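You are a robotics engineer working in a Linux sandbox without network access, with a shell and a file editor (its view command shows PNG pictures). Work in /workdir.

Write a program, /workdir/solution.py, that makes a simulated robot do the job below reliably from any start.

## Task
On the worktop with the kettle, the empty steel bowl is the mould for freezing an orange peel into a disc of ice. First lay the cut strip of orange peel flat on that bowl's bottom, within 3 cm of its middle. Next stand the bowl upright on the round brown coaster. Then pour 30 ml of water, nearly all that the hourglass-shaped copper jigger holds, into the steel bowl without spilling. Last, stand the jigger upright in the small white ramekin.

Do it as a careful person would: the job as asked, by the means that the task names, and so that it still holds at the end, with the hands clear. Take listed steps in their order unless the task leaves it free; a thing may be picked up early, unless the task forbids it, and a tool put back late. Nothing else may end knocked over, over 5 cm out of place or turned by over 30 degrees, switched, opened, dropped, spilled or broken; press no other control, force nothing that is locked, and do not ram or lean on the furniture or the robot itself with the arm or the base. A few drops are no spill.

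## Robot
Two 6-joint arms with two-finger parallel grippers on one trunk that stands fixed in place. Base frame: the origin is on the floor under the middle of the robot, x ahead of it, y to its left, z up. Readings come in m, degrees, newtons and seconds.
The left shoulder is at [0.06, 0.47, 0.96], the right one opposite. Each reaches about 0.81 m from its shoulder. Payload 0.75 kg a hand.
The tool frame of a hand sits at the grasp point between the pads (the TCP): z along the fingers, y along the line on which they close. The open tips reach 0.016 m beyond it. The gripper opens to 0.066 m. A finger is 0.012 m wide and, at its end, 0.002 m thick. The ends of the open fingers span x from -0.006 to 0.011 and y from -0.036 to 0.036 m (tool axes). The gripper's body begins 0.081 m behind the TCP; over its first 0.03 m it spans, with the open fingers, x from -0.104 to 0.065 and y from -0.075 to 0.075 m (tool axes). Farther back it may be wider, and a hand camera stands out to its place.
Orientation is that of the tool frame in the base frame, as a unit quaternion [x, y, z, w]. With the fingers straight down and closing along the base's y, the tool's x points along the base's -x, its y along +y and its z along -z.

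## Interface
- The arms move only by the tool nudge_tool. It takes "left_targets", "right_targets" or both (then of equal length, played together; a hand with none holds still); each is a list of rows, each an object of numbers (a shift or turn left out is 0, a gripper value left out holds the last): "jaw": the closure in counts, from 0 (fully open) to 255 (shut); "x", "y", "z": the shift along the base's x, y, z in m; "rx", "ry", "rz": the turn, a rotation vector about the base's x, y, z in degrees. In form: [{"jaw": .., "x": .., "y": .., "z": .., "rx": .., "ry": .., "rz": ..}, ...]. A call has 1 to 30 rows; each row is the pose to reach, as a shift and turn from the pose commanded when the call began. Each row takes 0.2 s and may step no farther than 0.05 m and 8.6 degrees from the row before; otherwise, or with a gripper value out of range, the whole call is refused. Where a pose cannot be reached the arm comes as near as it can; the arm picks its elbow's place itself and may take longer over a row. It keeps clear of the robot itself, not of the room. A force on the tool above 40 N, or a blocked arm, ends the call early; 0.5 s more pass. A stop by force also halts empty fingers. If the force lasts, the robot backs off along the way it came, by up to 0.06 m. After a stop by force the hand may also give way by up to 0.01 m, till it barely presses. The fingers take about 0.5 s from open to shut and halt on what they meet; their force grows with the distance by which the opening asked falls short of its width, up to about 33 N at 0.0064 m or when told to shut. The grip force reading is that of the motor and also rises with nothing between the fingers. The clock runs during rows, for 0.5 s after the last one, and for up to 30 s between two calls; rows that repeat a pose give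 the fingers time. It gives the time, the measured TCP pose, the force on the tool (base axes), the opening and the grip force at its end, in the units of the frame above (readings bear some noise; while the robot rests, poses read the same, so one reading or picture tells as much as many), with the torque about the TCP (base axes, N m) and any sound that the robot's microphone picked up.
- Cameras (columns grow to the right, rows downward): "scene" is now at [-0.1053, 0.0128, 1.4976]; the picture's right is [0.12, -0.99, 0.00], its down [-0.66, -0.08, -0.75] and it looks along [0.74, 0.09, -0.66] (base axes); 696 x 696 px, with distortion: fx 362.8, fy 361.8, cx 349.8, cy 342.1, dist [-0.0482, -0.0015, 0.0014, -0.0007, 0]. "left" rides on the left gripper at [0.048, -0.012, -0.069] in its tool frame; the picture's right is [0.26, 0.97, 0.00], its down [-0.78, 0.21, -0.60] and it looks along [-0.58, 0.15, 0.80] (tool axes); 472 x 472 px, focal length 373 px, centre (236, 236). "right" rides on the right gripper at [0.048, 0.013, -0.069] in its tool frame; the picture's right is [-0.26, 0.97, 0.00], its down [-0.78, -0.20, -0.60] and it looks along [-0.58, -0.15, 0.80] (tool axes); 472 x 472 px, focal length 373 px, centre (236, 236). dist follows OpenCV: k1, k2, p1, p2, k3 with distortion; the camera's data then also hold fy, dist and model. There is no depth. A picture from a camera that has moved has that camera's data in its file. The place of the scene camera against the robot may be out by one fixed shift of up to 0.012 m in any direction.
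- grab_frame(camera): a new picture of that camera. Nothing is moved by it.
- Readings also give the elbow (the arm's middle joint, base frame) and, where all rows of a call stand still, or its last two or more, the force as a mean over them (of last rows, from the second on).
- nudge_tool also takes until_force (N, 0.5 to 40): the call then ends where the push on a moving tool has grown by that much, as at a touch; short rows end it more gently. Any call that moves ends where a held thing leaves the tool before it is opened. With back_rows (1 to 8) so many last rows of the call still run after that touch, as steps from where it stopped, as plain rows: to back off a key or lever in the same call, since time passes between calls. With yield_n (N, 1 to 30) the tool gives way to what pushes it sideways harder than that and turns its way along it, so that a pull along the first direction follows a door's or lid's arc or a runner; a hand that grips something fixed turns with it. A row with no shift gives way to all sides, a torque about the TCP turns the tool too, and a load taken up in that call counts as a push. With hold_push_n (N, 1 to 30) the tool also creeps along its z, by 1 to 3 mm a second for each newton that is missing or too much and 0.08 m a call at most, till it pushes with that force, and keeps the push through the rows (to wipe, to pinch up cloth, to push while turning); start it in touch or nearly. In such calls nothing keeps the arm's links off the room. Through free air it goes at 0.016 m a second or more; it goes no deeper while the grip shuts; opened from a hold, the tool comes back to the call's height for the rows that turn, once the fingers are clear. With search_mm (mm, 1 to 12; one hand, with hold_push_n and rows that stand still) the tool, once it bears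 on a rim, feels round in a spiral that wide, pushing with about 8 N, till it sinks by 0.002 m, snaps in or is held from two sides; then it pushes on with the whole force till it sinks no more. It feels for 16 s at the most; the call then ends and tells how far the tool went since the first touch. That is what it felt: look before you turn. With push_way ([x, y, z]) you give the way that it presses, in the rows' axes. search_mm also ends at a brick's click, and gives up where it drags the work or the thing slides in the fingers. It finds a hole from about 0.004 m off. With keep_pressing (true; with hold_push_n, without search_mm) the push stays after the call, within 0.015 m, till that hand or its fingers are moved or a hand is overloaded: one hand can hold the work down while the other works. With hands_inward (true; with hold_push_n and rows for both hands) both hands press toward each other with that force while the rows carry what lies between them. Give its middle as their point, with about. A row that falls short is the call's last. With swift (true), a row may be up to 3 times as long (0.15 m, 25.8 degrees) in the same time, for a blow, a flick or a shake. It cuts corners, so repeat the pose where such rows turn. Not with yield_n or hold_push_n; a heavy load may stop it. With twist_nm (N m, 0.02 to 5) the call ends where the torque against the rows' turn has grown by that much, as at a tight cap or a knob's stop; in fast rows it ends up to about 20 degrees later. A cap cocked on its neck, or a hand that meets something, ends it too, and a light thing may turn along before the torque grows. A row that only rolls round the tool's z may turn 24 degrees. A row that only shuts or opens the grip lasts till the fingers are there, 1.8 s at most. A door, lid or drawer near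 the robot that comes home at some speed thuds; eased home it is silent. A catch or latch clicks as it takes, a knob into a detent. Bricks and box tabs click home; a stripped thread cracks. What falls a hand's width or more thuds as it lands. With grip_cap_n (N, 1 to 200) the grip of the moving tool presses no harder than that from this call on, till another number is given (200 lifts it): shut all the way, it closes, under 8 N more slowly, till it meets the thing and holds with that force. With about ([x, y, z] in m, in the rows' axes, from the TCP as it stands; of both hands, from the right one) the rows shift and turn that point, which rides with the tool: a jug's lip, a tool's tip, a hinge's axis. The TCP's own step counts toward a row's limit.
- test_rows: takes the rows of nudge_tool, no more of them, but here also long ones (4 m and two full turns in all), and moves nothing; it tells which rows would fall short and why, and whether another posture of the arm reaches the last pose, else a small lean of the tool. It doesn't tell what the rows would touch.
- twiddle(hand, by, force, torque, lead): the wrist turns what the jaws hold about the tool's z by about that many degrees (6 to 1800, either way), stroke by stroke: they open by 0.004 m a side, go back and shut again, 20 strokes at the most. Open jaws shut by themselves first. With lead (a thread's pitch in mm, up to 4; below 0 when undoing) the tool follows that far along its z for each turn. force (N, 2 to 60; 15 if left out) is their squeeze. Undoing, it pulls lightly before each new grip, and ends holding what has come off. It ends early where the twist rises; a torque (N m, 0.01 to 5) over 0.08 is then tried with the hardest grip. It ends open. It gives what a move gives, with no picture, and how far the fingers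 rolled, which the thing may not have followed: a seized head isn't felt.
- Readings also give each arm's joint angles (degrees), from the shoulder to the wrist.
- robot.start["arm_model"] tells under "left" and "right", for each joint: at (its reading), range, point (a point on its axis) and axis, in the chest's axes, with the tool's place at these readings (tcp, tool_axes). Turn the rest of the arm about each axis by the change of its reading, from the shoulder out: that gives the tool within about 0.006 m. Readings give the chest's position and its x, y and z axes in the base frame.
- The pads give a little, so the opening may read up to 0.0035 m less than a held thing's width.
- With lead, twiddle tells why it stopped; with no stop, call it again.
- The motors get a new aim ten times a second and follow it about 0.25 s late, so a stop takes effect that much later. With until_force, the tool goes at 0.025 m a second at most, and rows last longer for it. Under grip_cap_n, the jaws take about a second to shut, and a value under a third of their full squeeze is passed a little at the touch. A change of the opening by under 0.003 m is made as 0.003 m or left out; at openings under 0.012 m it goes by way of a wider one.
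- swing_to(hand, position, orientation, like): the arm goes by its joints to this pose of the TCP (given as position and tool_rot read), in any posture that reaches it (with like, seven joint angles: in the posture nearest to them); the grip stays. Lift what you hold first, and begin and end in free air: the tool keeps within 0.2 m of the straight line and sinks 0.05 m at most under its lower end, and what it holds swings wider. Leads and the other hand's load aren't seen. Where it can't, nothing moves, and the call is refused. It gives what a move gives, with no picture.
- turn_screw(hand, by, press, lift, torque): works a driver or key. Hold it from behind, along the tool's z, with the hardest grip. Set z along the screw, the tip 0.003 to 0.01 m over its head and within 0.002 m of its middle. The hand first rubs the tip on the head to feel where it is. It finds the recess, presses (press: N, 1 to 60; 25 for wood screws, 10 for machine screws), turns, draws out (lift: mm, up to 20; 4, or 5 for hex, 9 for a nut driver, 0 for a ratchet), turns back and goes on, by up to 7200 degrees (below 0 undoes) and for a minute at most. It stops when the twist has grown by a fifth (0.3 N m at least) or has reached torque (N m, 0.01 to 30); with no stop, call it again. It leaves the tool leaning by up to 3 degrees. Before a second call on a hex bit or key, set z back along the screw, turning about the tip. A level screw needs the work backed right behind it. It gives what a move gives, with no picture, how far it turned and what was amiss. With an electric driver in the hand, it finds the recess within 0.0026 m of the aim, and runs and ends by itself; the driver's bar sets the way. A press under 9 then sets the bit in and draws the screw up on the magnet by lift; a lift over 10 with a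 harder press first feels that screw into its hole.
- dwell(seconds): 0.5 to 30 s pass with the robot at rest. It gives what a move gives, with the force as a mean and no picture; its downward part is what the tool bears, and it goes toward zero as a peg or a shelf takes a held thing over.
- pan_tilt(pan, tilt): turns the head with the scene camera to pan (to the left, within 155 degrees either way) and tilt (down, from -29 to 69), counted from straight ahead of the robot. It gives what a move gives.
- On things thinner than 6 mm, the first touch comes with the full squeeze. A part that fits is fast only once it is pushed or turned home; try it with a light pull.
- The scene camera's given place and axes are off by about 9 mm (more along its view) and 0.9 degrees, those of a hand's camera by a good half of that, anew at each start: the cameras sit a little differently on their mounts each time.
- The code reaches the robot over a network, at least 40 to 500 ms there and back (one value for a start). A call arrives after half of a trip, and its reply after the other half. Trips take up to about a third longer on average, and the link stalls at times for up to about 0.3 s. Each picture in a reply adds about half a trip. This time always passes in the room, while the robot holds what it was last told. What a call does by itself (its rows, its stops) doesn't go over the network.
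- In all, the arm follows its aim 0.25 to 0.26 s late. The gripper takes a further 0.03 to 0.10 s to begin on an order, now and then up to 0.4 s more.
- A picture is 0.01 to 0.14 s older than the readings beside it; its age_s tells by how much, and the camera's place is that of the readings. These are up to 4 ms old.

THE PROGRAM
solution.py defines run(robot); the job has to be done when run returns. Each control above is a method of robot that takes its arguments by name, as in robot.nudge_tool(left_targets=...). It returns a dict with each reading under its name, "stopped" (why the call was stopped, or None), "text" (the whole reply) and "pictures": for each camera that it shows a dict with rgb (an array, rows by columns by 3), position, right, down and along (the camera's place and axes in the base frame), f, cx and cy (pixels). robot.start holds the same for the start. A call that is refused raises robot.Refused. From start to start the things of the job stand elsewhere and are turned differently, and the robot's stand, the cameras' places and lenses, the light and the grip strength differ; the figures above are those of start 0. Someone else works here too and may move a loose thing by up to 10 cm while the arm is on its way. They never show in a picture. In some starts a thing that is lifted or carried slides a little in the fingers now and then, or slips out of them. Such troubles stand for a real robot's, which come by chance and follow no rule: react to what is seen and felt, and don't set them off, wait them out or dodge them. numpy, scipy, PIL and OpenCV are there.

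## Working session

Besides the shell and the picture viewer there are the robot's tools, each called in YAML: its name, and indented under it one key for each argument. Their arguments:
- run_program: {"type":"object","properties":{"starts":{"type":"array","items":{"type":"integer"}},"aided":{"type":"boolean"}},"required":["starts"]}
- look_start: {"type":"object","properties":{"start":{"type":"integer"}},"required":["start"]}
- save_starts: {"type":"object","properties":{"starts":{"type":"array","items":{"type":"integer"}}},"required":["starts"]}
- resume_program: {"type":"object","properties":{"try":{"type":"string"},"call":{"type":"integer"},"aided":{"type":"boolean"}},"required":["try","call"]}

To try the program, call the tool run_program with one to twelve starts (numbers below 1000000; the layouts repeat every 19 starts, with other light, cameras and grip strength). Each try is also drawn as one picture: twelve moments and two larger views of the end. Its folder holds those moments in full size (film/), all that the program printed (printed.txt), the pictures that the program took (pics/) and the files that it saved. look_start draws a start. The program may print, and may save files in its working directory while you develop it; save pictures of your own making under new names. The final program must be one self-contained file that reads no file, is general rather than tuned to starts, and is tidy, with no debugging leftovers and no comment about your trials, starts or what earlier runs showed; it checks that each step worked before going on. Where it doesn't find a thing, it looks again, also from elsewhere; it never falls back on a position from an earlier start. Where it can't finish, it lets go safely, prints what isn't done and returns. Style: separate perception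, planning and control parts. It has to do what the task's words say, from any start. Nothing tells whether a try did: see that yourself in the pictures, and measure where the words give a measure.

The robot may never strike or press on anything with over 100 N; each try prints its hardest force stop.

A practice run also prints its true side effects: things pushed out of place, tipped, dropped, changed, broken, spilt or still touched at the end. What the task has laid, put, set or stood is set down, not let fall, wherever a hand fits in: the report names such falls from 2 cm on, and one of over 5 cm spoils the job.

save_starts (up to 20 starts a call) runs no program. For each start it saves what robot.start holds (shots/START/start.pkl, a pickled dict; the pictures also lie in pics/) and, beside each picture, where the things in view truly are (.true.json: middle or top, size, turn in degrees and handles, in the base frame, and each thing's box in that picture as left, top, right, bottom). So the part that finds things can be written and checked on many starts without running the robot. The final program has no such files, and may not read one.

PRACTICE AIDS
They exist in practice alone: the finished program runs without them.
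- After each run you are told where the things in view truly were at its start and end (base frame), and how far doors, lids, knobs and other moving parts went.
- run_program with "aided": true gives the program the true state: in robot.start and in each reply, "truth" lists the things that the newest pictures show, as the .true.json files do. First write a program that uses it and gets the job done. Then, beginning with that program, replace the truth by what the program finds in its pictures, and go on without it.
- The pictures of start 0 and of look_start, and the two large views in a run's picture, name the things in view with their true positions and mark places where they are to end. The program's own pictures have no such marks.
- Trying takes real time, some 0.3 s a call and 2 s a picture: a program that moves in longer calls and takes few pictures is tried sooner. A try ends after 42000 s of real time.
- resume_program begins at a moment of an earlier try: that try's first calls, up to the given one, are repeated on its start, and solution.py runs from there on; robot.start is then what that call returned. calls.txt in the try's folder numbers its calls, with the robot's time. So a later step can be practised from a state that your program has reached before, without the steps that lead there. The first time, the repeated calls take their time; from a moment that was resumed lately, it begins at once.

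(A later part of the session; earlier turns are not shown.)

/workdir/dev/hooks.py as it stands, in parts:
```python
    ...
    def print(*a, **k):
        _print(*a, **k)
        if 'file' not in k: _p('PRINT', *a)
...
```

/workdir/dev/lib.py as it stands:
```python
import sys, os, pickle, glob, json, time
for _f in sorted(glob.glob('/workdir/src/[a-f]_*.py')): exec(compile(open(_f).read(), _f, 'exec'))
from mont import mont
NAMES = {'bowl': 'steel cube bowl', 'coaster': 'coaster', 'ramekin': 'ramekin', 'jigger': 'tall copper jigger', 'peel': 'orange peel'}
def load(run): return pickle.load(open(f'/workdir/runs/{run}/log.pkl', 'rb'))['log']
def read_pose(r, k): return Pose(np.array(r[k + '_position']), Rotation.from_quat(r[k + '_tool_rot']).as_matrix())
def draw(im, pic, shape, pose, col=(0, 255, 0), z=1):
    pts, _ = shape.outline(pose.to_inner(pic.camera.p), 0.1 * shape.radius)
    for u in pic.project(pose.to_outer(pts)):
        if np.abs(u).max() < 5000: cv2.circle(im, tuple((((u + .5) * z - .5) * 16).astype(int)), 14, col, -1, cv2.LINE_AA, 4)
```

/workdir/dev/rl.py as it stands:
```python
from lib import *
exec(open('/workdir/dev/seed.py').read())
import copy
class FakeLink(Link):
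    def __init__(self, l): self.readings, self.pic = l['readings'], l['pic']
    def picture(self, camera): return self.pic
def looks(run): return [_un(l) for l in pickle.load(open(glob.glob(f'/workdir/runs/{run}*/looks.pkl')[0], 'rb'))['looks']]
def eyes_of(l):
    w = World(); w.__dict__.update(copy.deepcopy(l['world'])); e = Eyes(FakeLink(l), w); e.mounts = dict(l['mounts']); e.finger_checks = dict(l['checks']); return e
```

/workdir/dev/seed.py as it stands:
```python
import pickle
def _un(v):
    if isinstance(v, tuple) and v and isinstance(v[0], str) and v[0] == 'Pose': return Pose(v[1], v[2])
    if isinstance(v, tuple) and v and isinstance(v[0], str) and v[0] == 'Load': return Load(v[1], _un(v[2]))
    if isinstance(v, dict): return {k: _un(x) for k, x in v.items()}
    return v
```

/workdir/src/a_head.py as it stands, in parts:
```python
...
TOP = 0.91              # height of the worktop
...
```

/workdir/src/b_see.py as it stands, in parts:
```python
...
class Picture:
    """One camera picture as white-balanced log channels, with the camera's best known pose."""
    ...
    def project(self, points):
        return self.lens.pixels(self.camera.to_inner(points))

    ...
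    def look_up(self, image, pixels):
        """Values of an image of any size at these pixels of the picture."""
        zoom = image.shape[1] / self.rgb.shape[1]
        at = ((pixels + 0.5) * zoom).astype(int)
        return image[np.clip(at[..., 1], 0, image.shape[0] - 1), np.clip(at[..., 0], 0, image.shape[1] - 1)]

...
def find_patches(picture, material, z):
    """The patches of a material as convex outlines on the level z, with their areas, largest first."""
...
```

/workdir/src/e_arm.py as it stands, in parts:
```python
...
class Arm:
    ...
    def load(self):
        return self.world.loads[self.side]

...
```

View /workdir/pics/v.png

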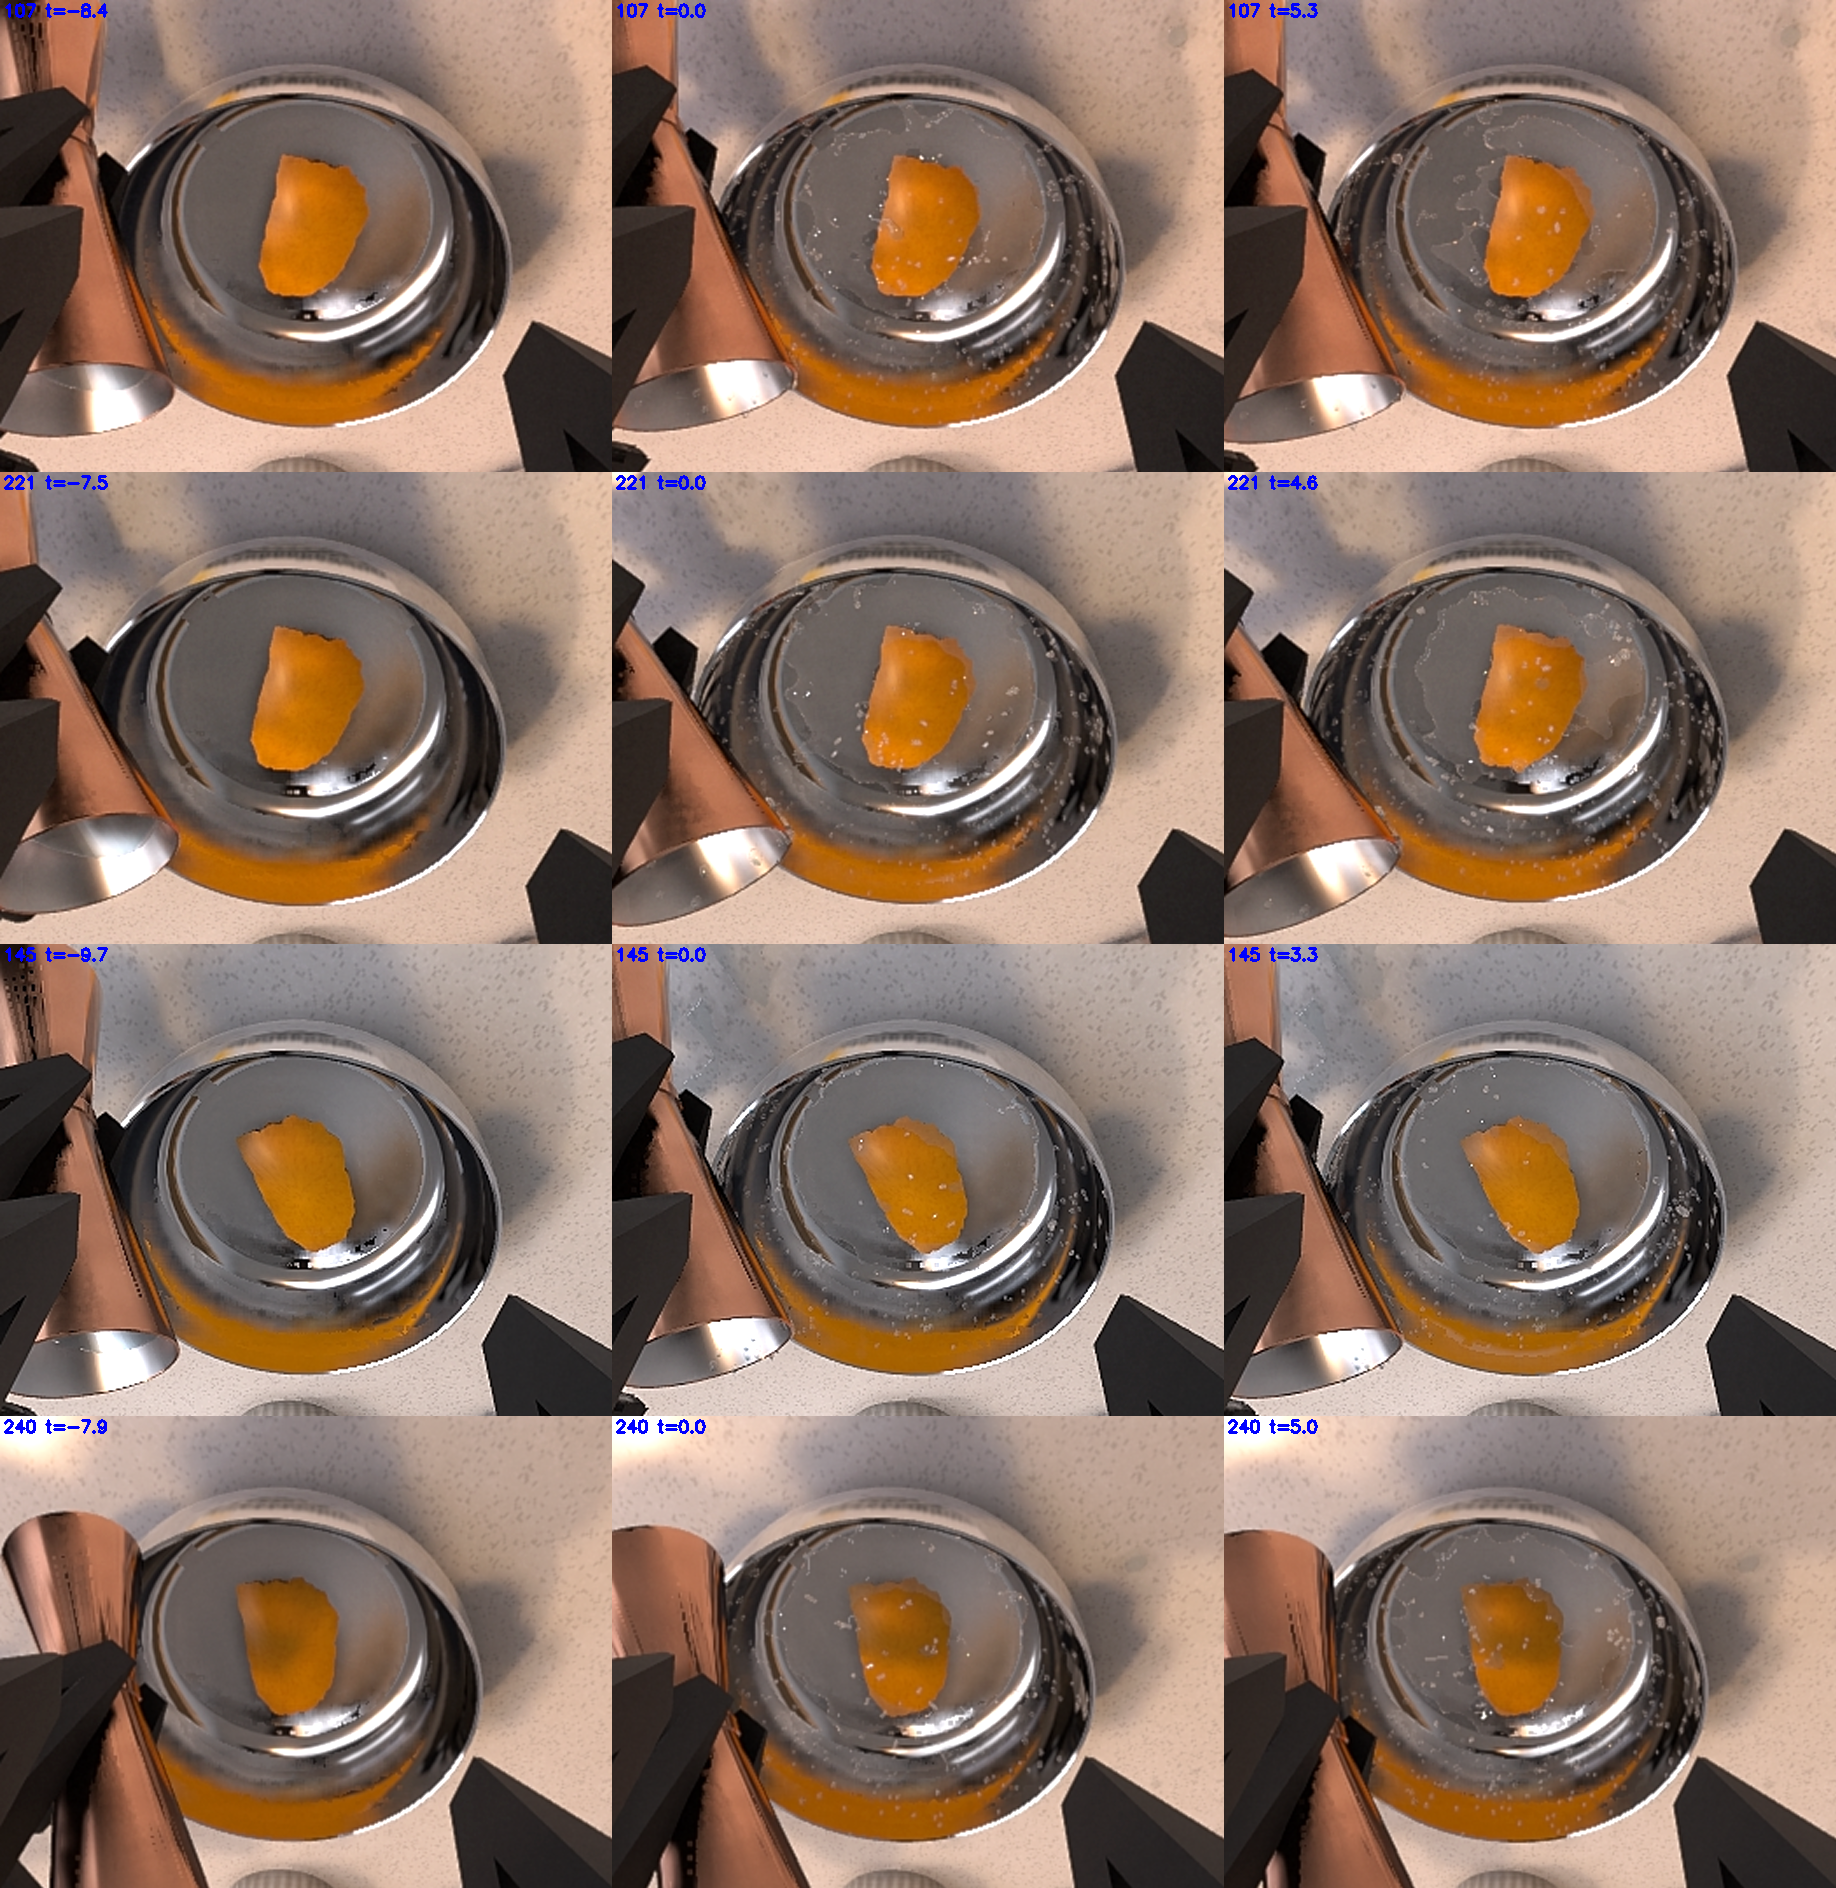

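```bash
cd /workdir; python3 - <<'E'
import re, numpy as np, ast
for s in (31,88,145,202,50,107,164,221,69,126,183,240):
    print('==',s); az=None
    for l in open('runs/045_start%d/dev.txt'%s):
        if ' stand ' in l and '[' in l[10:]: az=float(l.split()[3]); print('  stand',l.strip()[:70])
        elif 'jaws (np' in l or 'PRINT' in l or 'lower' in l: 
            if 'pick_bowl' in l: break
            print('  ',l.strip()[:110].replace('np.float64',''))
        elif 'PEEL' in l and az is not None:
            t=ast.literal_eval(l[l.index('{'):l.rindex('}')+1]); C=np.array(t['corners']); c=np.array(t['centre'])
            n=np.linalg.svd(C-C.mean(0))[2][2]; n*=np.sign(n@(C.mean(0)-c)) or 1
            d=np.array([np.cos(np.radians(az)),np.sin(np.radians(az)),0])
            print('     peel fwd %.0f side %.0f zc %.0f zlow %.0f top %.0f  n: fwd %.2f side %.2f up %.2f'%(1e3*(c-[.385,.175,0])@d,1e3*(c-[.385,.175,0])@np.cross([0,0,1],d),1e3*(c[2]-.91),1e3*(C[:,2].min()-.91),1e3*(t['top_z']-.91),n@d,n@np.cross([0,0,1],d),n[2]), l.split()[-1])
        if '>> stand_bowl' in l or '>> lay_peel' in l: break
E
```

```text
== 31
   [33 48s]    lower True err (1 -1 3)
   [34 51s]    jaws ((0.03518433224296232), 7) 0.0345 2.0
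  stand [39 55s] stand -60.229784202799806 [ -28.    0.  140. -129.   42.  149
     peel fwd -1 side -2 zc 52 zlow 35 top 82  n: fwd -0.92 side -0.03 up -0.40 dome
     peel fwd 0 side 0 zc 40 zlow 24 top 70  n: fwd -0.91 side -0.05 up -0.41 dome
     peel fwd -32 side -3 zc 4 zlow 2 top 8  n: fwd 0.01 side 0.03 up -1.00 dome
     peel fwd -32 side -3 zc 4 zlow 2 top 8  n: fwd 0.01 side 0.03 up -1.00 dome
== 88
   [31 39s]    lower True err (-1 0 4)
   [32 42s]    jaws ((0.03533911061302354), 7) 0.0348 2.5
  stand [37 45s] stand -66.22978420279982 [ -24.    2.  138. -118.   46.  143.
     peel fwd -3 side -3 zc 54 zlow 37 top 85  n: fwd -0.95 side -0.07 up -0.30 dish
     peel fwd -1 side -1 zc 45 zlow 28 top 76  n: fwd -0.95 side -0.07 up -0.30 dome
     peel fwd 2 side 2 zc 4 zlow 5 top 9  n: fwd 0.01 side 0.02 up 1.00 dish
     peel fwd 2 side 2 zc 4 zlow 5 top 9  n: fwd 0.01 side 0.02 up 1.00 dish
   [80 100s]    lower True err (-0 -1 2)
   [81 103s]    jaws ((0.034698177832187184), 7) 0.0347 2.1
  stand [86 106s] stand -66.22978420279982 [ -24.    2.  138. -118.   46.  143
     peel fwd -3 side -1 zc 49 zlow 37 top 80  n: fwd -0.97 side -0.10 up -0.20 dish
     peel fwd -1 side -3 zc 42 zlow 30 top 73  n: fwd -0.98 side -0.08 up -0.20 dish
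     peel fwd 10 side 2 zc 4 zlow 4 top 9  n: fwd -0.03 side 0.01 up 1.00 dish
     peel fwd 10 side 2 zc 4 zlow 4 top 9  n: fwd -0.03 side 0.01 up 1.00 dish
   [127 162s]    lower True err (-0 -0 2)
   [128 165s]    jaws ((0.03469072434697229), 7) 0.0336 2.8
  stand [132 168s] stand -66.22978420279982 [ -24.    2.  138. -118.   46.  14
     peel fwd -4 side -1 zc 61 zlow 37 top 93  n: fwd -0.92 side -0.06 up -0.39 dome
     peel fwd -3 side -3 zc 49 zlow 25 top 81  n: fwd -0.93 side -0.06 up -0.37 dome
     peel fwd -16 side -1 zc 4 zlow 2 top 8  n: fwd -0.02 side -0.02 up -1.00 dome
     peel fwd -16 side -1 zc 4 zlow 2 top 8  n: fwd -0.02 side -0.02 up -1.00 dome
== 145
   [33 40s]    lower True err (-0 -0 2)
   [34 43s]    jaws ((0.03554826450981804), 7) 0.0353 2.3
  stand [39 46s] stand -66.22978420279982 [ -24.    2.  138. -118.   46.  143.
     peel fwd -1 side -1 zc 55 zlow 33 top 85  n: fwd -0.91 side -0.00 up -0.41 dome
     peel fwd 0 side -2 zc 46 zlow 23 top 75  n: fwd -0.92 side -0.00 up -0.40 dome
     peel fwd -38 side -12 zc 4 zlow 2 top 8  n: fwd 0.00 side 0.03 up -1.00 dome
     peel fwd -38 side -12 zc 4 zlow 2 top 8  n: fwd 0.00 side 0.03 up -1.00 dome
== 202
   [32 44s]    lower True err (-0 -0 1)
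   [33 47s]    jaws ((0.03571165152910905), 7) 0.0359 1.7
  stand [40 52s] stand -66.22978420279982 [ -24.    2.  138. -118.   46.  143.
     peel fwd 1 side -2 zc 63 zlow 41 top 87  n: fwd -0.71 side -0.06 up -0.71 dome
     peel fwd 3 side -1 zc 51 zlow 29 top 75  n: fwd -0.72 side -0.05 up -0.69 dome
     peel fwd -46 side 16 zc 4 zlow 5 top 9  n: fwd 0.01 side 0.02 up 1.00 dish
     peel fwd -46 side 16 zc 4 zlow 5 top 9  n: fwd 0.01 side 0.02 up 1.00 dish
   [79 108s]    lower True err (0 1 0)
   [80 111s]    jaws ((0.0351167506692275), 7) 0.0343 2.2
  stand [85 114s] stand -66.22978420279982 [ -24.    2.  138. -118.   46.  143
     peel fwd -0 side -3 zc 57 zlow 36 top 86  n: fwd -0.89 side 0.01 up -0.46 dome
     peel fwd 1 side -3 zc 45 zlow 24 top 74  n: fwd -0.88 side 0.00 up -0.48 dome
     peel fwd -28 side 4 zc 4 zlow 2 top 8  n: fwd 0.02 side 0.02 up -1.00 dome
     peel fwd -28 side 4 zc 4 zlow 2 top 8  n: fwd 0.02 side 0.02 up -1.00 dome
== 50
   [33 41s]    lower True err (-1 -0 2)
   [62 81s]    lower True err (-0 1 2)
   [63 84s]    jaws ((0.03497865342994381), 7) 0.0353 2.6
  stand [68 87s] stand -66.22978420279982 [ -24.    2.  137. -116.   44.  141.
     peel fwd -0 side -1 zc 52 zlow 30 top 81  n: fwd -0.92 side -0.01 up -0.39 dome
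     peel fwd 1 side -5 zc 40 zlow 24 top 70  n: fwd -0.91 side -0.01 up -0.42 dish
     peel fwd -5 side 0 zc 4 zlow 5 top 9  n: fwd -0.01 side -0.02 up 1.00 dish
     peel fwd -5 side 0 zc 4 zlow 5 top 9  n: fwd -0.01 side -0.02 up 1.00 dish
   [108 140s]    lower True err (1 0 2)
   [109 144s]    jaws ((0.03512962474994743), 7) 0.0349 3.0
  stand [113 145s] stand -18.229784202799806 [ -60.    2.  137.  116.   44. -1
     peel fwd 0 side -1 zc 54 zlow 30 top 82  n: fwd -0.83 side -0.06 up -0.55 dome
     peel fwd 0 side -1 zc 43 zlow 19 top 71  n: fwd -0.83 side -0.08 up -0.55 dome
     peel fwd -31 side -8 zc 4 zlow 2 top 8  n: fwd 0.01 side 0.03 up -1.00 dome
     peel fwd -31 side -8 zc 4 zlow 2 top 8  n: fwd 0.01 side 0.03 up -1.00 dome
== 107
   [32 46s]    lower True err (-0 -1 3)
   [33 50s]    jaws ((0.0357211084941143), 7) 0.0358 1.8
  stand [38 53s] stand -66.22978420279982 [ -24.    2.  137. -116.   44.  141.
     peel fwd 1 side -4 zc 50 zlow 34 top 80  n: fwd -0.91 side 0.01 up -0.41 dish
     peel fwd 2 side -4 zc 41 zlow 25 top 71  n: fwd -0.91 side 0.01 up -0.41 dish
     peel fwd -37 side 1 zc 4 zlow 2 top 8  n: fwd 0.02 side 0.02 up -1.00 dome
     peel fwd -37 side 1 zc 4 zlow 2 top 8  n: fwd 0.02 side 0.02 up -1.00 dome
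== 164
   [31 40s]    lower True err (0 -2 3)
   [32 43s]    jaws ((0.03539375487207631), 7) 0.0352 2.7
  stand [37 46s] stand -66.22978420279982 [ -24.    2.  137. -116.   44.  141.
     peel fwd 2 side 1 zc 57 zlow 31 top 85  n: fwd -0.88 side -0.04 up -0.47 dome
     peel fwd -1 side 4 zc 46 zlow 20 top 75  n: fwd -0.89 side -0.03 up -0.46 dome
     peel fwd -26 side -4 zc 4 zlow 2 top 8  n: fwd 0.01 side 0.03 up -1.00 dome
     peel fwd -26 side -4 zc 4 zlow 2 top 8  n: fwd 0.01 side 0.03 up -1.00 dome
== 221
   [34 38s]    lower True err (1 -0 -1)
   [35 41s]    jaws ((0.035741133999491796), 7) 0.0349 3.4
  stand [40 43s] stand -66.22978420279982 [ -24.    2.  137. -116.   44.  141.
     peel fwd 0 side -2 zc 54 zlow 30 top 84  n: fwd -0.91 side -0.06 up -0.40 dome
     peel fwd 1 side -4 zc 44 zlow 19 top 74  n: fwd -0.91 side -0.07 up -0.40 dome
     peel fwd -33 side -6 zc 4 zlow 2 top 8  n: fwd 0.02 side 0.02 up -1.00 dome
     peel fwd -33 side -6 zc 4 zlow 2 top 8  n: fwd 0.02 side 0.02 up -1.00 dome
== 69
   [33 42s]    lower True err (-0 -1 4)
   [34 46s]    jaws ((0.035144699481114976), 7) 0.0355 2.0
  stand [39 49s] stand -66.22978420279982 [ -23.    3.  138. -121.   50.  146.
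     peel fwd -0 side -3 zc 56 zlow 34 top 85  n: fwd -0.89 side 0.02 up -0.45 dome
     peel fwd -3 side -3 zc 46 zlow 22 top 75  n: fwd -0.89 side 0.01 up -0.46 dome
     peel fwd 23 side 24 zc 4 zlow 5 top 9  n: fwd -0.00 side 0.02 up 1.00 dish
     peel fwd 23 side 24 zc 4 zlow 5 top 9  n: fwd -0.00 side 0.02 up 1.00 dish
   [80 109s]    lower True err (1 -0 2)
   [81 112s]    jaws ((0.034279265611713995), 7) 0.0348 2.3
  stand [86 115s] stand -30.229784202799806 [ -53.   -0.  143.  146.   42. -16
     peel fwd -3 side 2 zc 61 zlow 41 top 95  n: fwd 0.95 side -0.13 up -0.29 dome
     peel fwd -4 side 0 zc 50 zlow 30 top 84  n: fwd 0.95 side -0.11 up -0.29 dome
     peel fwd -18 side 1 zc 4 zlow 2 top 8  n: fwd -0.02 side -0.03 up -1.00 dome
     peel fwd -18 side 1 zc 4 zlow 2 top 8  n: fwd -0.02 side -0.03 up -1.00 dome
== 126
   [31 44s]    lower True err (-2 -1 3)
   [32 48s]    jaws ((0.035364315378783956), 7) 0.0357 1.4
  stand [37 51s] stand -66.22978420279982 [ -23.    3.  138. -121.   50.  146.
   [73 114s]    lower True err (-1 -0 1)
   [74 118s]    jaws ((0.03285853514627277), 7) 0.0323 0.3
  stand [79 121s] stand -12.229784202799804 [ -64.    5.  135.  111.   55. -14
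     peel fwd -14 side 4 zc 52 zlow 46 top 70  n: fwd 0.48 side 0.05 up 0.87 dish
     peel fwd -15 side 4 zc 42 zlow 36 top 60  n: fwd 0.53 side -0.04 up 0.85 dish
     peel fwd -23 side 10 zc 4 zlow 5 top 9  n: fwd -0.01 side 0.02 up 1.00 dish
     peel fwd -23 side 10 zc 4 zlow 5 top 9  n: fwd -0.01 side 0.02 up 1.00 dish
   [118 189s]    lower True err (-0 -1 2)
   [119 192s]    jaws ((0.0352545148097879), 7) 0.0334 0.9
  stand [124 195s] stand -66.22978420279982 [ -23.    3.  138. -121.   50.  14
     peel fwd 4 side -2 zc 58 zlow 37 top 86  n: fwd -0.83 side -0.05 up -0.56 dome
     peel fwd 2 side -2 zc 47 zlow 26 top 75  n: fwd -0.84 side -0.03 up -0.55 dish
     peel fwd -17 side -10 zc 4 zlow 5 top 9  n: fwd -0.00 side -0.02 up 1.00 dish
     peel fwd -17 side -10 zc 4 zlow 5 top 9  n: fwd -0.00 side -0.02 up 1.00 dish
== 183
   [32 42s]    lower True err (-1 -2 3)
   [33 46s]    jaws ((0.03514651013144788), 7) 0.0347 2.3
  stand [38 48s] stand -66.22978420279982 [ -23.    3.  138. -121.   50.  146.
     peel fwd 0 side -4 zc 58 zlow 36 top 88  n: fwd -0.90 side 0.02 up -0.44 dome
     peel fwd 2 side -3 zc 50 zlow 27 top 79  n: fwd -0.91 side 0.01 up -0.42 dome
     peel fwd -30 side 0 zc 4 zlow 2 top 8  n: fwd 0.02 side 0.02 up -1.00 dome
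     peel fwd -30 side 0 zc 4 zlow 2 top 8  n: fwd 0.02 side 0.02 up -1.00 dome
== 240
   [32 39s]    lower True err (-0 -0 3)
   [33 42s]    jaws ((0.035050105786760766), 7) 0.0346 2.7
  stand [38 45s] stand -66.22978420279982 [ -23.    3.  138. -121.   50.  146.
     peel fwd 3 side -3 zc 65 zlow 43 top 91  n: fwd -0.76 side -0.06 up -0.65 dome
     peel fwd 3 side -1 zc 56 zlow 33 top 81  n: fwd -0.76 side -0.05 up -0.65 dome
     peel fwd -21 side -13 zc 4 zlow 2 top 8  n: fwd 0.01 side 0.03 up -1.00 dome
     peel fwd -21 side -13 zc 4 zlow 2 top 8  n: fwd 0.01 side 0.03 up -1.00 dome
```

```bash
cd /workdir; ls shots | wc -l; python3 - <<'E'
import json,glob,numpy as np
N={'orange peel':'peel','steel cube bowl':'bowl','coaster':'coa','tall copper jigger':'jig','ramekin':'ram','kettle':'ket','white fruit bowl':'fr','top sink run drawer':'dr'}
for s in range(19):
    f=glob.glob('shots/%d/pics/*scene*.true.json'%s)[0]; T={N[t['name']]:t for t in json.load(open(f))['things'] if t['name'] in N}
    C=np.array(T['peel']['corners'])[:,:2]; v=np.linalg.svd(C-C.mean(0))[2][0]
    print(s,'axis %4.0f'%((np.degrees(np.arctan2(v[1],v[0]))+90)%180-90),' '.join('%s(%.2f %.2f)'%(k,*T[k]['centre'][:2]) for k in N.values() if k in T))
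E
python3 - <<'E'
import cv2,numpy as np,glob
T=[cv2.imread(glob.glob('/workdir/runs/038_start%d/pics/009_scene.png'%s)[0] if glob.glob('/workdir/runs/038_start%d/pics/009_scene.png'%s) else sorted(glob.glob('/workdir/runs/038_start%d/pics/*_scene.png'%s))[2])[170:520] for s in (400,402,404,406)]
cv2.imwrite('/workdir/pics/v.png',np.vstack([np.hstack(T[:2]),np.hstack(T[2:])]))
E
cat dev/t10.py | head -40
```

```text
43
0 axis   20 peel(0.43 0.08) bowl(0.51 0.32) coa(0.53 0.09) jig(0.51 -0.28) ram(0.55 -0.08) ket(0.68 -0.45)
1 axis   20 peel(0.38 0.18) bowl(0.56 0.36) coa(0.54 0.17) jig(0.31 -0.04) ram(0.55 -0.04) ket(0.63 -0.35)
2 axis   20 peel(0.38 0.03) bowl(0.65 0.18) coa(0.46 -0.02) jig(0.45 -0.14) ram(0.53 -0.24)
3 axis   20 peel(0.33 0.13) bowl(0.56 0.32) coa(0.51 0.09) jig(0.38 0.01) ram(0.52 -0.15) ket(0.58 -0.40) dr(0.47 0.15)
4 axis   20 peel(0.33 0.13) bowl(0.47 0.37) coa(0.47 0.01) jig(0.34 0.01) ram(0.51 -0.12) ket(0.58 -0.40) dr(0.47 0.15)
5 axis   20 peel(0.33 0.13) bowl(0.52 0.35) coa(0.34 -0.00) jig(0.44 -0.17) ram(0.54 -0.12) ket(0.58 -0.40) dr(0.47 0.15)
6 axis   20 peel(0.43 0.13) bowl(0.44 0.29) coa(0.54 0.07) jig(0.47 -0.11) ram(0.60 -0.10) ket(0.68 -0.40)
7 axis   20 peel(0.33 0.08) bowl(0.36 0.21) coa(0.46 -0.00) jig(0.29 -0.26) ram(0.49 -0.16) dr(0.47 0.10)
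8 axis   20 peel(0.33 0.13) bowl(0.54 0.38) coa(0.51 0.04) jig(0.43 -0.12) ram(0.55 -0.19) ket(0.58 -0.40) dr(0.47 0.15)
9 axis   20 peel(0.33 0.18) bowl(0.56 0.30) coa(0.51 0.10) jig(0.35 -0.04) ram(0.48 -0.10) ket(0.58 -0.35)
10 axis   20 peel(0.43 0.18) bowl(0.58 0.38) coa(0.49 0.10) jig(0.45 -0.11) ram(0.63 -0.10) ket(0.68 -0.35)
11 axis   20 peel(0.38 0.13) bowl(0.56 0.32) coa(0.54 0.07) jig(0.48 -0.07) ram(0.52 -0.19) ket(0.63 -0.40) dr(0.52 0.15)
12 axis   20 peel(0.38 0.13) bowl(0.51 0.33) coa(0.45 0.09) jig(0.37 -0.17) ram(0.57 -0.11) ket(0.63 -0.40)
13 axis   20 peel(0.38 0.13) bowl(0.48 0.30) coa(0.43 0.01) jig(0.54 -0.18) ram(0.58 -0.08)
14 axis   20 peel(0.38 0.08) bowl(0.42 0.25) coa(0.44 -0.01) jig(0.46 -0.12) ram(0.58 -0.10) ket(0.63 -0.45)
15 axis   20 peel(0.43 0.13) bowl(0.55 0.33) coa(0.52 0.04) jig(0.41 -0.11) ram(0.62 -0.14) ket(0.68 -0.40)
16 axis   20 peel(0.33 0.13) bowl(0.40 0.27) coa(0.35 0.03) jig(0.33 -0.22) ram(0.48 -0.05) ket(0.58 -0.40) dr(0.47 0.15)
17 axis   20 peel(0.33 0.08) bowl(0.39 0.32) coa(0.46 -0.01) jig(0.39 -0.15) ram(0.53 -0.22) ket(0.58 -0.45) dr(0.47 0.10)
18 axis   20 peel(0.38 0.13) bowl(0.40 0.33) coa(0.46 0.07) jig(0.37 -0.11) ram(0.57 -0.16) ket(0.63 -0.40)
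from rl import *
from rl import _un
import time
np.set_printoptions(suppress=True, precision=0, linewidth=200)
for f in sorted(glob.glob('../runs/035*')+glob.glob('../runs/029_start19[7]')+glob.glob('../runs/029_start20[01]')+glob.glob('../runs/026*')):
    L = [_un(l) for l in pickle.load(open(f + '/looks.pkl', 'rb'))['looks']]
    l = [l for l in L if l['wanted']==('jigger',) and l['camera']=='scene' and l['call']>60]
    if not l: continue
    l = l[0]
    e = eyes_of(l); w = e.world; out = f[-7:] + ' '
    for side in ('right', 'left'):
        P = Planner(w, side); t = time.time(); plan = P.jigger_pick(e.true_joints(side), 80)
        if not plan: out += ' | %s none' % side; continue
        load = Load('jigger', hold_for(plan.poses[-1], w.foot('jigger'))); t1 = time.time(); pour = P.pour(load, joints_for(side, plan.poses[-1]), 80); t2 = time.time()
        q = np.array([joints_for(side, p) for p in pour.poses]); J = [p @ facing(load.pose) for p in pour.poses]
        lips = [s.to_outer(Shape.circle(JIGGER.height, JIGGER.radius, 36))[:, 2].min() - w.foot('bowl')[2] for s in J]
        way = heading(J[-1].R[:, 2]) - heading(pour.poses[0].R[:, 2])
        out += ' | %s cost %.0f pitch %.0f way %.0f q3 %.0f room %.0f lips %s t %.1f %.1f' % (side, plan.cost, -np.degrees(np.arcsin(plan.poses[-1].R[2, 2])), way, q[:, 2].min(), joint_room(q), np.array(lips[6::2]) * 1000, t1 - t, t2 - t1)
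    print(out)
```

View /workdir/pics/v.png

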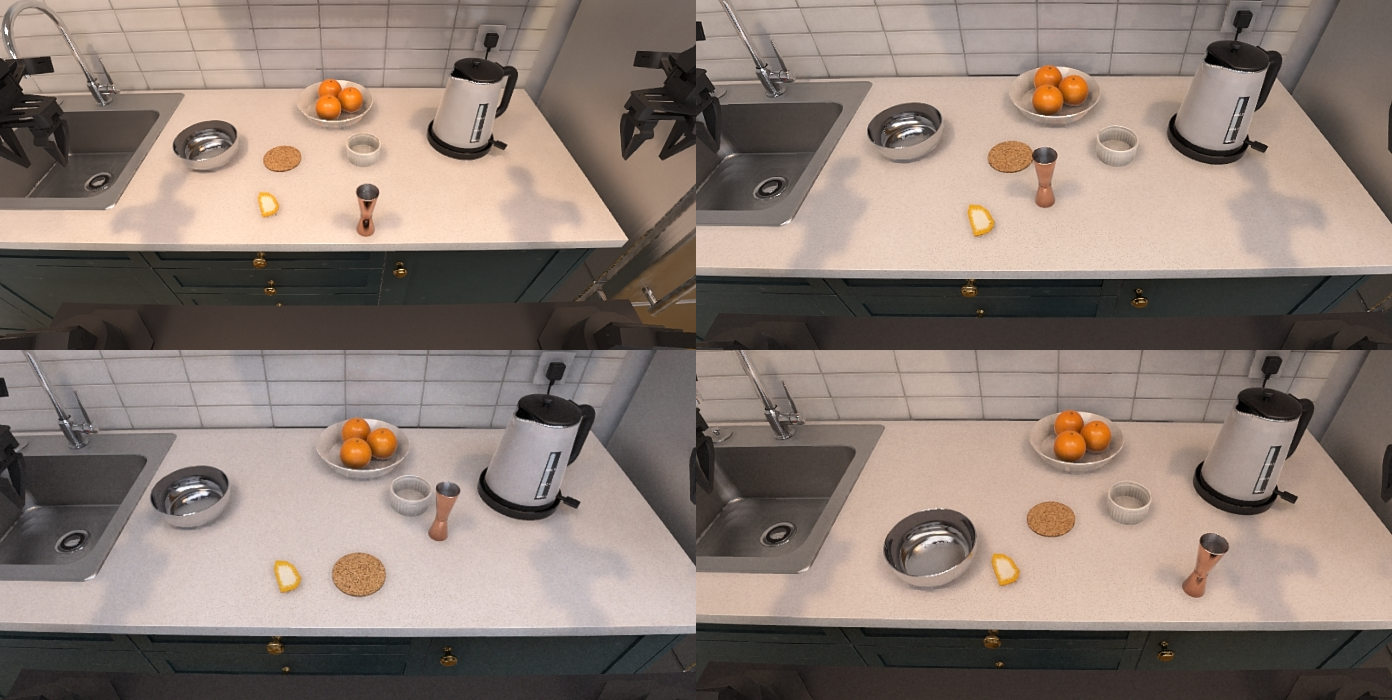

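```bash
cd /workdir; cat dev/rl.py; sed -n 1,39p src/b_see.py; cat > dev/t12.py <<'E'
from rl import *
import json
def load(f):
    d=json.load(open(f[:-4]+'.json')); d['rgb']=cv2.imread(f)[...,::-1].copy(); return Picture(d)
rows=[]
for f in sorted(glob.glob('../runs/045*/pics/*_left.png')+glob.glob('../runs/045*/pics/*_scene.png'))[::3]:
    P=load(f); P.materials['rind']=np.maximum(P.materials['peel'],P.materials['fruit'])
    light,red,yel=cv2.split(cv2.GaussianBlur(P.channels,(0,0),0.8)); ch,hue=np.hypot(red,yel),np.degrees(np.arctan2(yel,red))
    for area,p in find_patches(P,'rind',TOP+0.008)[:4]:
        if area<0.0012 or area>0.02: continue
        px=P.project(p.middle+0.35*(p.outline-p.middle)); px2=P.project(p.middle+0.8*(p.outline-p.middle))
        rows.append((f[8:].replace('/pics',''),area,p.whole,p.middle[0],p.middle[1],*[np.median(P.look_up(m,q)) for q in (px,px2) for m in (ch,hue,light)]))
for r in sorted(rows,key=lambda r:(r[3]>0.65,round(r[5],1)))[::4]: print('%-32s a %.4f %d (%.2f %.2f) mid %.2f %3.0f %5.2f rim %.2f %3.0f %5.2f'%r)
E
cd dev; python3 t12.py
```

```text
from lib import *
exec(open('/workdir/dev/seed.py').read())
import copy
class FakeLink(Link):
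    def __init__(self, l): self.readings, self.pic = l['readings'], l['pic']
    def picture(self, camera): return self.pic
def looks(run): return [_un(l) for l in pickle.load(open(glob.glob(f'/workdir/runs/{run}*/looks.pkl')[0], 'rb'))['looks']]
def eyes_of(l):
    w = World(); w.__dict__.update(copy.deepcopy(l['world'])); e = Eyes(FakeLink(l), w); e.mounts = dict(l['mounts']); e.finger_checks = dict(l['checks']); return e
# ======================================================================================================
# Perception: pictures and the shapes in them
# ======================================================================================================

class Lens:
    """Maps between camera axes (right, down, along) and pixels."""

    def __init__(self, data):
        self.focal = np.array([data["f"], data.get("fy", data["f"])])
        self.centre = np.array([data["cx"], data["cy"]]) - 0.5
        self.dist = np.asarray(data.get("dist", np.zeros(5)), float)

    def pixels(self, points):
        depth = np.maximum(points[..., 2], 1e-3)
        x, y = np.clip(points[..., 0] / depth, -2, 2), np.clip(points[..., 1] / depth, -2, 2)
        if self.dist.any():
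            k1, k2, p1, p2, k3 = self.dist
            r2 = np.minimum(x * x + y * y, 2.5)
            gain = 1 + r2 * (k1 + r2 * (k2 + r2 * k3))
            x, y = (x * gain + 2 * p1 * x * y + p2 * (r2 + 2 * x * x),
                    y * gain + p1 * (r2 + 2 * y * y) + 2 * p2 * x * y)
        return np.stack([x, y], -1) * self.focal + self.centre

    def rays(self, pixels):
        flat = (np.asarray(pixels, float).reshape(-1, 1, 2) - self.centre) / self.focal
        flat = cv2.undistortPoints(flat, np.eye(3), self.dist)[:, 0]
        return unit(np.column_stack([flat, np.ones(len(flat))]))


def band(x, low, high, soft):
    """1 between low and high, falling to 0 over `soft` outside."""
    return np.clip(np.minimum(x - low, high - x) / soft + 1, 0, 1)


class Picture:
    """One camera picture as white-balanced log channels, with the camera's best known pose."""

    def __init__(self, data):
        self.lens = Lens(data)
045_start107/000_left.png        a 0.0026 1 (0.38 0.15) mid 0.04  79 -0.05 rim 1.00  79 -0.52
045_start164/000_left.png        a 0.0025 1 (0.38 0.16) mid 0.05  91 -0.01 rim 0.93  79 -0.49
045_start107/026_left.png        a 0.0028 1 (0.39 0.14) mid 0.11  75 -0.15 rim 1.08  78 -0.57
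045_start126/043_left.png        a 0.0025 1 (0.39 0.13) mid 0.10  71 -0.12 rim 0.99  78 -0.53
045_start145/000_scene.png       a 0.0028 1 (0.37 0.13) mid 0.11  67  0.04 rim 0.80  76 -0.37
045_start145/045_left.png        a 0.0028 1 (0.40 0.13) mid 0.12  70 -0.06 rim 1.16  79 -0.56
045_start183/002_scene.png       a 0.0027 1 (0.37 0.12) mid 0.09  74  0.04 rim 0.71  75 -0.34
045_start202/003_left.png        a 0.0027 1 (0.38 0.15) mid 0.05  87 -0.01 rim 1.06  79 -0.51
045_start202/071_left.png        a 0.0028 1 (0.39 0.24) mid 0.06  82 -0.12 rim 1.09  79 -0.60
045_start221/009_scene.png       a 0.0026 1 (0.38 0.13) mid 0.11  81  0.13 rim 0.68  75 -0.23
045_start240/002_scene.png       a 0.0025 1 (0.38 0.12) mid 0.11  73  0.03 rim 0.64  74 -0.31
045_start31/030_left.png         a 0.0023 1 (0.38 0.14) mid 0.13  74 -0.17 rim 1.02  78 -0.58
045_start50/054_left.png         a 0.0025 1 (0.39 0.13) mid 0.06  81 -0.08 rim 1.10  80 -0.59
045_start50/109_left.png         a 0.0025 1 (0.39 0.18) mid 0.06  81 -0.08 rim 1.13  79 -0.60
045_start69/003_left.png         a 0.0025 1 (0.38 0.15) mid 0.05  84 -0.02 rim 0.95  79 -0.47
045_start69/059_left.png         a 0.0035 1 (0.41 0.15) mid 0.11 106  0.14 rim 0.79  79 -0.20
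045_start69/109_scene.png        a 0.0015 1 (0.43 0.20) mid 0.14  76 -0.30 rim 0.59  73 -0.53
045_start88/026_left.png         a 0.0025 1 (0.39 0.14) mid 0.12  73 -0.17 rim 0.96  77 -0.58
045_start88/077_left.png         a 0.0026 1 (0.39 0.19) mid 0.09  71 -0.14 rim 0.99  77 -0.57
045_start88/149_left.png         a 0.0017 1 (0.42 0.17) mid 0.15  73 -0.06 rim 1.22  79 -0.55
045_start88/114_left.png         a 0.0019 0 (0.39 0.16) mid 0.72  77 -0.17 rim 0.85  76 -0.24
045_start164/178_scene.png       a 0.0012 1 (0.58 0.11) mid 1.14  71 -0.76 rim 0.85  66 -0.80
045_start202/231_scene.png       a 0.0014 1 (0.57 0.09) mid 1.22  73 -0.88 rim 0.99  70 -0.88
045_start183/073_scene.png       a 0.0025 1 (0.36 0.19) mid 1.39  78 -0.48 rim 1.22  76 -0.50
045_start126/158_scene.png       a 0.0013 1 (0.42 0.19) mid 1.50  78 -0.61 rim 0.97  73 -0.47
045_start240/167_scene.png       a 0.0026 1 (0.46 0.08) mid 1.51  78 -0.58 rim 1.21  75 -0.57
045_start69/147_left.png         a 0.0023 1 (0.37 0.19) mid 1.52  78 -1.29 rim 1.77  79 -1.00
045_start145/098_left.png        a 0.0014 1 (0.40 0.19) mid 1.59  76 -1.06 rim 1.32  74 -0.95
045_start202/129_scene.png       a 0.0024 1 (0.37 0.19) mid 1.59  79 -0.54 rim 1.53  78 -0.55
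045_start164/091_left.png        a 0.0023 1 (0.38 0.21) mid 1.70  79 -1.34 rim 1.55  76 -0.91
045_start240/202_scene.png       a 0.0022 1 (0.46 0.08) mid 1.74  77 -1.08 rim 1.37  74 -1.01
045_start107/138_left.png        a 0.0017 0 (0.50 0.34) mid 1.81  78 -1.04 rim 1.83  78 -1.10
045_start31/103_left.png         a 0.0020 1 (0.37 0.20) mid 1.76  78 -1.24 rim 1.92  78 -0.86
045_start50/209_left.png         a 0.0023 0 (0.51 0.35) mid 1.84  79 -0.99 rim 2.03  79 -1.06
045_start221/129_scene.png       a 0.0021 1 (0.51 0.33) mid 1.85  78 -0.91 rim 1.25  74 -0.80
045_start69/275_left.png         a 0.0023 1 (0.46 0.10) mid 1.86  78 -1.14 rim 1.96  78 -1.11
045_start202/275_left.png        a 0.0063 1 (0.50 0.02) mid 2.02  79 -1.13 rim 1.45  74 -1.08
045_start31/146_scene.png        a 0.0020 1 (0.52 0.34) mid 2.02  79 -1.01 rim 1.21  73 -0.78
045_start69/202_left.png         a 0.0018 0 (0.51 0.34) mid 1.97  79 -1.07 rim 2.03  79 -1.10
045_start88/219_left.png         a 0.0023 0 (0.51 0.34) mid 1.95  80 -0.84 rim 2.29  80 -0.99
045_start183/174_scene.png       a 0.0027 1 (0.45 0.08) mid 2.08  80 -0.77 rim 1.58  78 -0.70
045_start221/208_left.png        a 0.0070 1 (0.50 0.02) mid 2.07  79 -1.16 rim 1.92  78 -1.09
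045_start69/157_left.png         a 0.0101 1 (0.56 0.34) mid 2.13  80 -1.10 rim 1.68  79 -1.02
045_start145/070_scene.png       a 0.0026 1 (0.34 0.20) mid 2.18  81 -0.87 rim 1.58  77 -0.72
045_start164/205_left.png        a 0.0066 1 (0.51 0.03) mid 2.16  79 -1.21 rim 1.83  77 -1.07
045_start183/122_scene.png       a 0.0023 1 (0.50 0.32) mid 2.23  81 -0.91 rim 1.62  77 -0.81
045_start221/208_left.png        a 0.0026 1 (0.45 0.11) mid 2.21  80 -1.14 rim 2.07  80 -1.10
045_start240/156_left.png        a 0.0023 1 (0.45 0.10) mid 2.23  79 -1.19 rim 2.35  80 -1.20
045_start69/172_left.png         a 0.0097 1 (0.60 0.34) mid 2.21  79 -1.24 rim 0.95  66 -0.91
045_start107/088_left.png        a 0.0024 0 (0.37 0.22) mid 2.29  80 -1.18 rim 2.30  80 -1.10
045_start164/076_scene.png       a 0.0025 1 (0.37 0.19) mid 2.26  82 -0.89 rim 1.62  77 -0.67
045_start202/221_left.png        a 0.0027 1 (0.46 0.09) mid 2.28  80 -1.14 rim 2.16  79 -1.15
045_start31/087_scene.png        a 0.0025 1 (0.34 0.19) mid 2.31  81 -0.93 rim 1.61  78 -0.70
045_start50/251_scene.png        a 0.0031 1 (0.57 0.10) mid 2.28  80 -1.10 rim 1.20  74 -0.75
045_start164/100_left.png        a 0.0055 1 (0.54 0.36) mid 2.35  81 -1.15 rim 1.58  76 -1.01
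045_start221/071_scene.png       a 0.0023 1 (0.36 0.20) mid 2.36  81 -0.96 rim 1.60  77 -0.73
045_start202/231_scene.png       a 0.0026 1 (0.45 0.08) mid 2.52  82 -0.91 rim 1.70  78 -0.69
045_start50/182_left.png         a 0.0020 1 (0.37 0.19) mid 2.45  81 -1.13 rim 2.15  80 -1.04
045_start240/067_left.png        a 0.0022 1 (0.36 0.20) mid 2.58  82 -1.12 rim 2.45  82 -1.06
045_start164/114_left.png        a 0.0024 1 (0.51 0.34) mid 2.67  82 -1.10 rim 2.51  81 -1.11
045_start50/093_left.png         a 0.0119 1 (2.33 -23.45) mid 0.02 -87 -0.54 rim 0.36  32 -0.66
045_start164/216_left.png        a 0.0088 1 (0.79 -0.05) mid 0.85  67 -0.50 rim 1.18  68 -0.65
045_start164/000_left.png        a 0.0090 1 (0.84 0.04) mid 1.03  62 -0.61 rim 1.24  65 -0.70
045_start202/275_left.png        a 0.0111 1 (0.79 -0.06) mid 1.03  64 -0.55 rim 1.21  66 -0.65
045_start126/169_left.png        a 0.0028 0 (0.76 -0.00) mid 1.09  65 -1.11 rim 0.96  62 -1.14
045_start221/218_left.png        a 0.0112 1 (0.80 -0.07) mid 1.13  64 -0.55 rim 1.29  67 -0.68
045_start69/275_left.png         a 0.0046 1 (0.78 -0.08) mid 1.06  65 -0.59 rim 1.25  67 -0.61
045_start183/213_left.png        a 0.0016 0 (0.87 0.02) mid 1.17  64 -0.61 rim 0.94  60 -0.61
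045_start145/206_left.png        a 0.0019 1 (0.87 -0.00) mid 1.40  69 -0.69 rim 0.99  61 -0.60
```

```bash
cd /workdir; for s in 403 409; do sed -n '/tilt_through 0.018/,$p' runs/038_start$s/dev.txt | cut -c1-210; done; grep -h "ending took" runs/038*/printed.txt | tr '\n' ' '; tail -22 runs/038_start403/calls.txt | cut -c1-120
```

```text
[229 314s] tilt_through 0.018 took 4.3 tilt 26.2
[230 314s] look right ('bowl',)  | d(-0 -0 -0)(-0.1 0.1 0.0) je(-0.0 0.2 -0.2 -2.0 1.7 2.5) | held tilt 27.4 | b:- bW:- c:-
[231 314s] look scene ('bowl',) r | held tilt 27.4 | b:- bW:0.03/0.21/0.49 c:- r:0.30/0.80/0.36
[232 320s] tilt_through 0.014 took 6.1 tilt 78.0
[232 320s] LIPS (-16 15 167) (-16 15 156) (-16 15 137) (-16 15 117) (-16 15 106) (-16 15 97) (-16 15 89) (-16 15 81) heading -19 peel (-2 15 3) 10.0
[234 326s] tilt_through 0.036 took 4.1 tilt 1.5
[234 326s] >> stand_jigger
[235 328s]    dash right [ 0.517 -0.127  1.034] err (-1 -2 12)
[236 328s] look scene ('ramekin',) p b r | held tilt 1.2 | b:0.48/0.89/1.00 r:0.29/0.75/0.55
[237 328s] look right ('ramekin',)  | d(0 0 1)(0.0 -0.2 0.1) je(-0.0 0.2 -0.3 -2.1 1.8 2.6) | held tilt 1.9 | rW:0.14/0.67/0.15
[238 332s]    sweep right [ 0.519 -0.127  0.984] err (-1 1 3) [0.7, 0.7, 4.0]
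[239 333s]    sweep right [ 0.519 -0.127  0.969] err (1 -0 2) [-1.5, 1.3, 4.9]
[239 333s] >> let_go
[239 333s]    put jigger [ 0.515 -0.128  0.92 ] was None
[240 336s]    jaws (0.048,) 0.048 0.1
[241 337s]    sweep right [ 0.459 -0.15   1.021] err (2 -1 -6) [11.0, 10.9, -3.4]
[242 337s] look right ('jigger',) b j r | d(0 -0 -1)(0.1 0.2 -0.1) je(-0.1 0.2 -0.2 -1.9 1.8 2.7) | j:0.33/0.79/0.83 r:0.37/0.83/0.56 b:0.22/0.95/0.31
[243 339s]    sweep right [ 0.46  -0.151  1.084] err (-1 1 -0) [2.2, 0.0, -7.1]
[243 339s] PRINT Done.
[159 202s] tilt_through 0.018 took 4.6 tilt 26.6
[160 202s] look right ('bowl',)  | d(-0 -0 -1)(0.1 0.4 -0.2) je(-0.1 -0.1 0.2 -1.1 1.0 0.8) | held tilt 26.8 | bW:0.34/0.87/0.18
[161 202s] look scene ('bowl',) p b | held tilt 26.8 | b:0.61/0.95/0.74
[162 208s] tilt_through 0.014 took 6.2 tilt 79.4
[162 208s] LIPS (13 -11 166) (13 -11 149) (13 -11 131) (13 -11 114) (13 -11 104) (13 -11 104) (13 -11 103) (13 -11 102) heading 128 peel (2 -0 3) 64.0
[164 214s] tilt_through 0.036 took 4.3 tilt 1.4
[164 214s] >> stand_jigger
[165 217s]    dash right [ 0.626 -0.11   1.04 ] err (-2 1 12)
[166 217s] look scene ('ramekin',) p b r | held tilt 1.1 | b:0.64/0.94/1.00 r:0.25/0.64/0.54
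[167 217s] look right ('ramekin',)  | d(-0 1 2)(0.2 -0.3 0.2) je(-0.0 -0.2 0.1 -1.5 0.6 0.8) | held tilt 1.4 | rW:-
[168 219s]    sweep right [ 0.626 -0.109  0.992] err (-1 -1 1) [2.4, 2.8, 4.8]
[169 221s]    sweep right [ 0.626 -0.109  0.977] err (1 -0 2) [1.2, 1.2, 5.1]
[169 221s] >> let_go
[169 221s]    put jigger [ 0.625 -0.11   0.92 ] was None
[170 224s]    jaws (0.048,) 0.0475 0.1
[171 226s]    sweep right [ 0.56  -0.119  1.024] err (3 1 -10) [15.7, 13.6, -2.2]
[172 226s] look right ('jigger',) j r | d(-2 1 -2)(0.4 0.5 -0.1) je(0.1 -0.2 0.3 -0.9 0.7 0.9) | j:0.40/0.85/0.78 r:0.22/0.53/0.51
[173 228s]    sweep right [ 0.562 -0.118  1.081] err (-3 -1 -0) [0.9, 0.3, -7.8]
[173 228s] PRINT Done.
ending took 108.3 ending took 22.8 ending took 20.4 ending took 19.1 ending took 17.2 ending took 16.2 ending took 16.4 ending took 21.6 ending took 20.6 ending took 19.3 ending took 20.4 ending took 20.4 222 304.8 s grab_frame
223 306.8 s nudge_tool
224 308.8 s nudge_tool
225 309.9 s nudge_tool
226 310.2 s grab_frame
227 310.6 s grab_frame
228 312.7 s nudge_tool
229 314.2 s nudge_tool
230 314.5 s grab_frame
231 314.9 s grab_frame
232 320.3 s nudge_tool
233 321.6 s dwell
234 325.7 s nudge_tool
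235 328.2 s nudge_tool
236 328.5 s grab_frame
237 329.0 s grab_frame
238 331.6 s nudge_tool
239 332.9 s nudge_tool
240 335.5 s nudge_tool
241 337.4 s nudge_tool
242 337.7 s grab_frame
243 339.4 s nudge_tool
```

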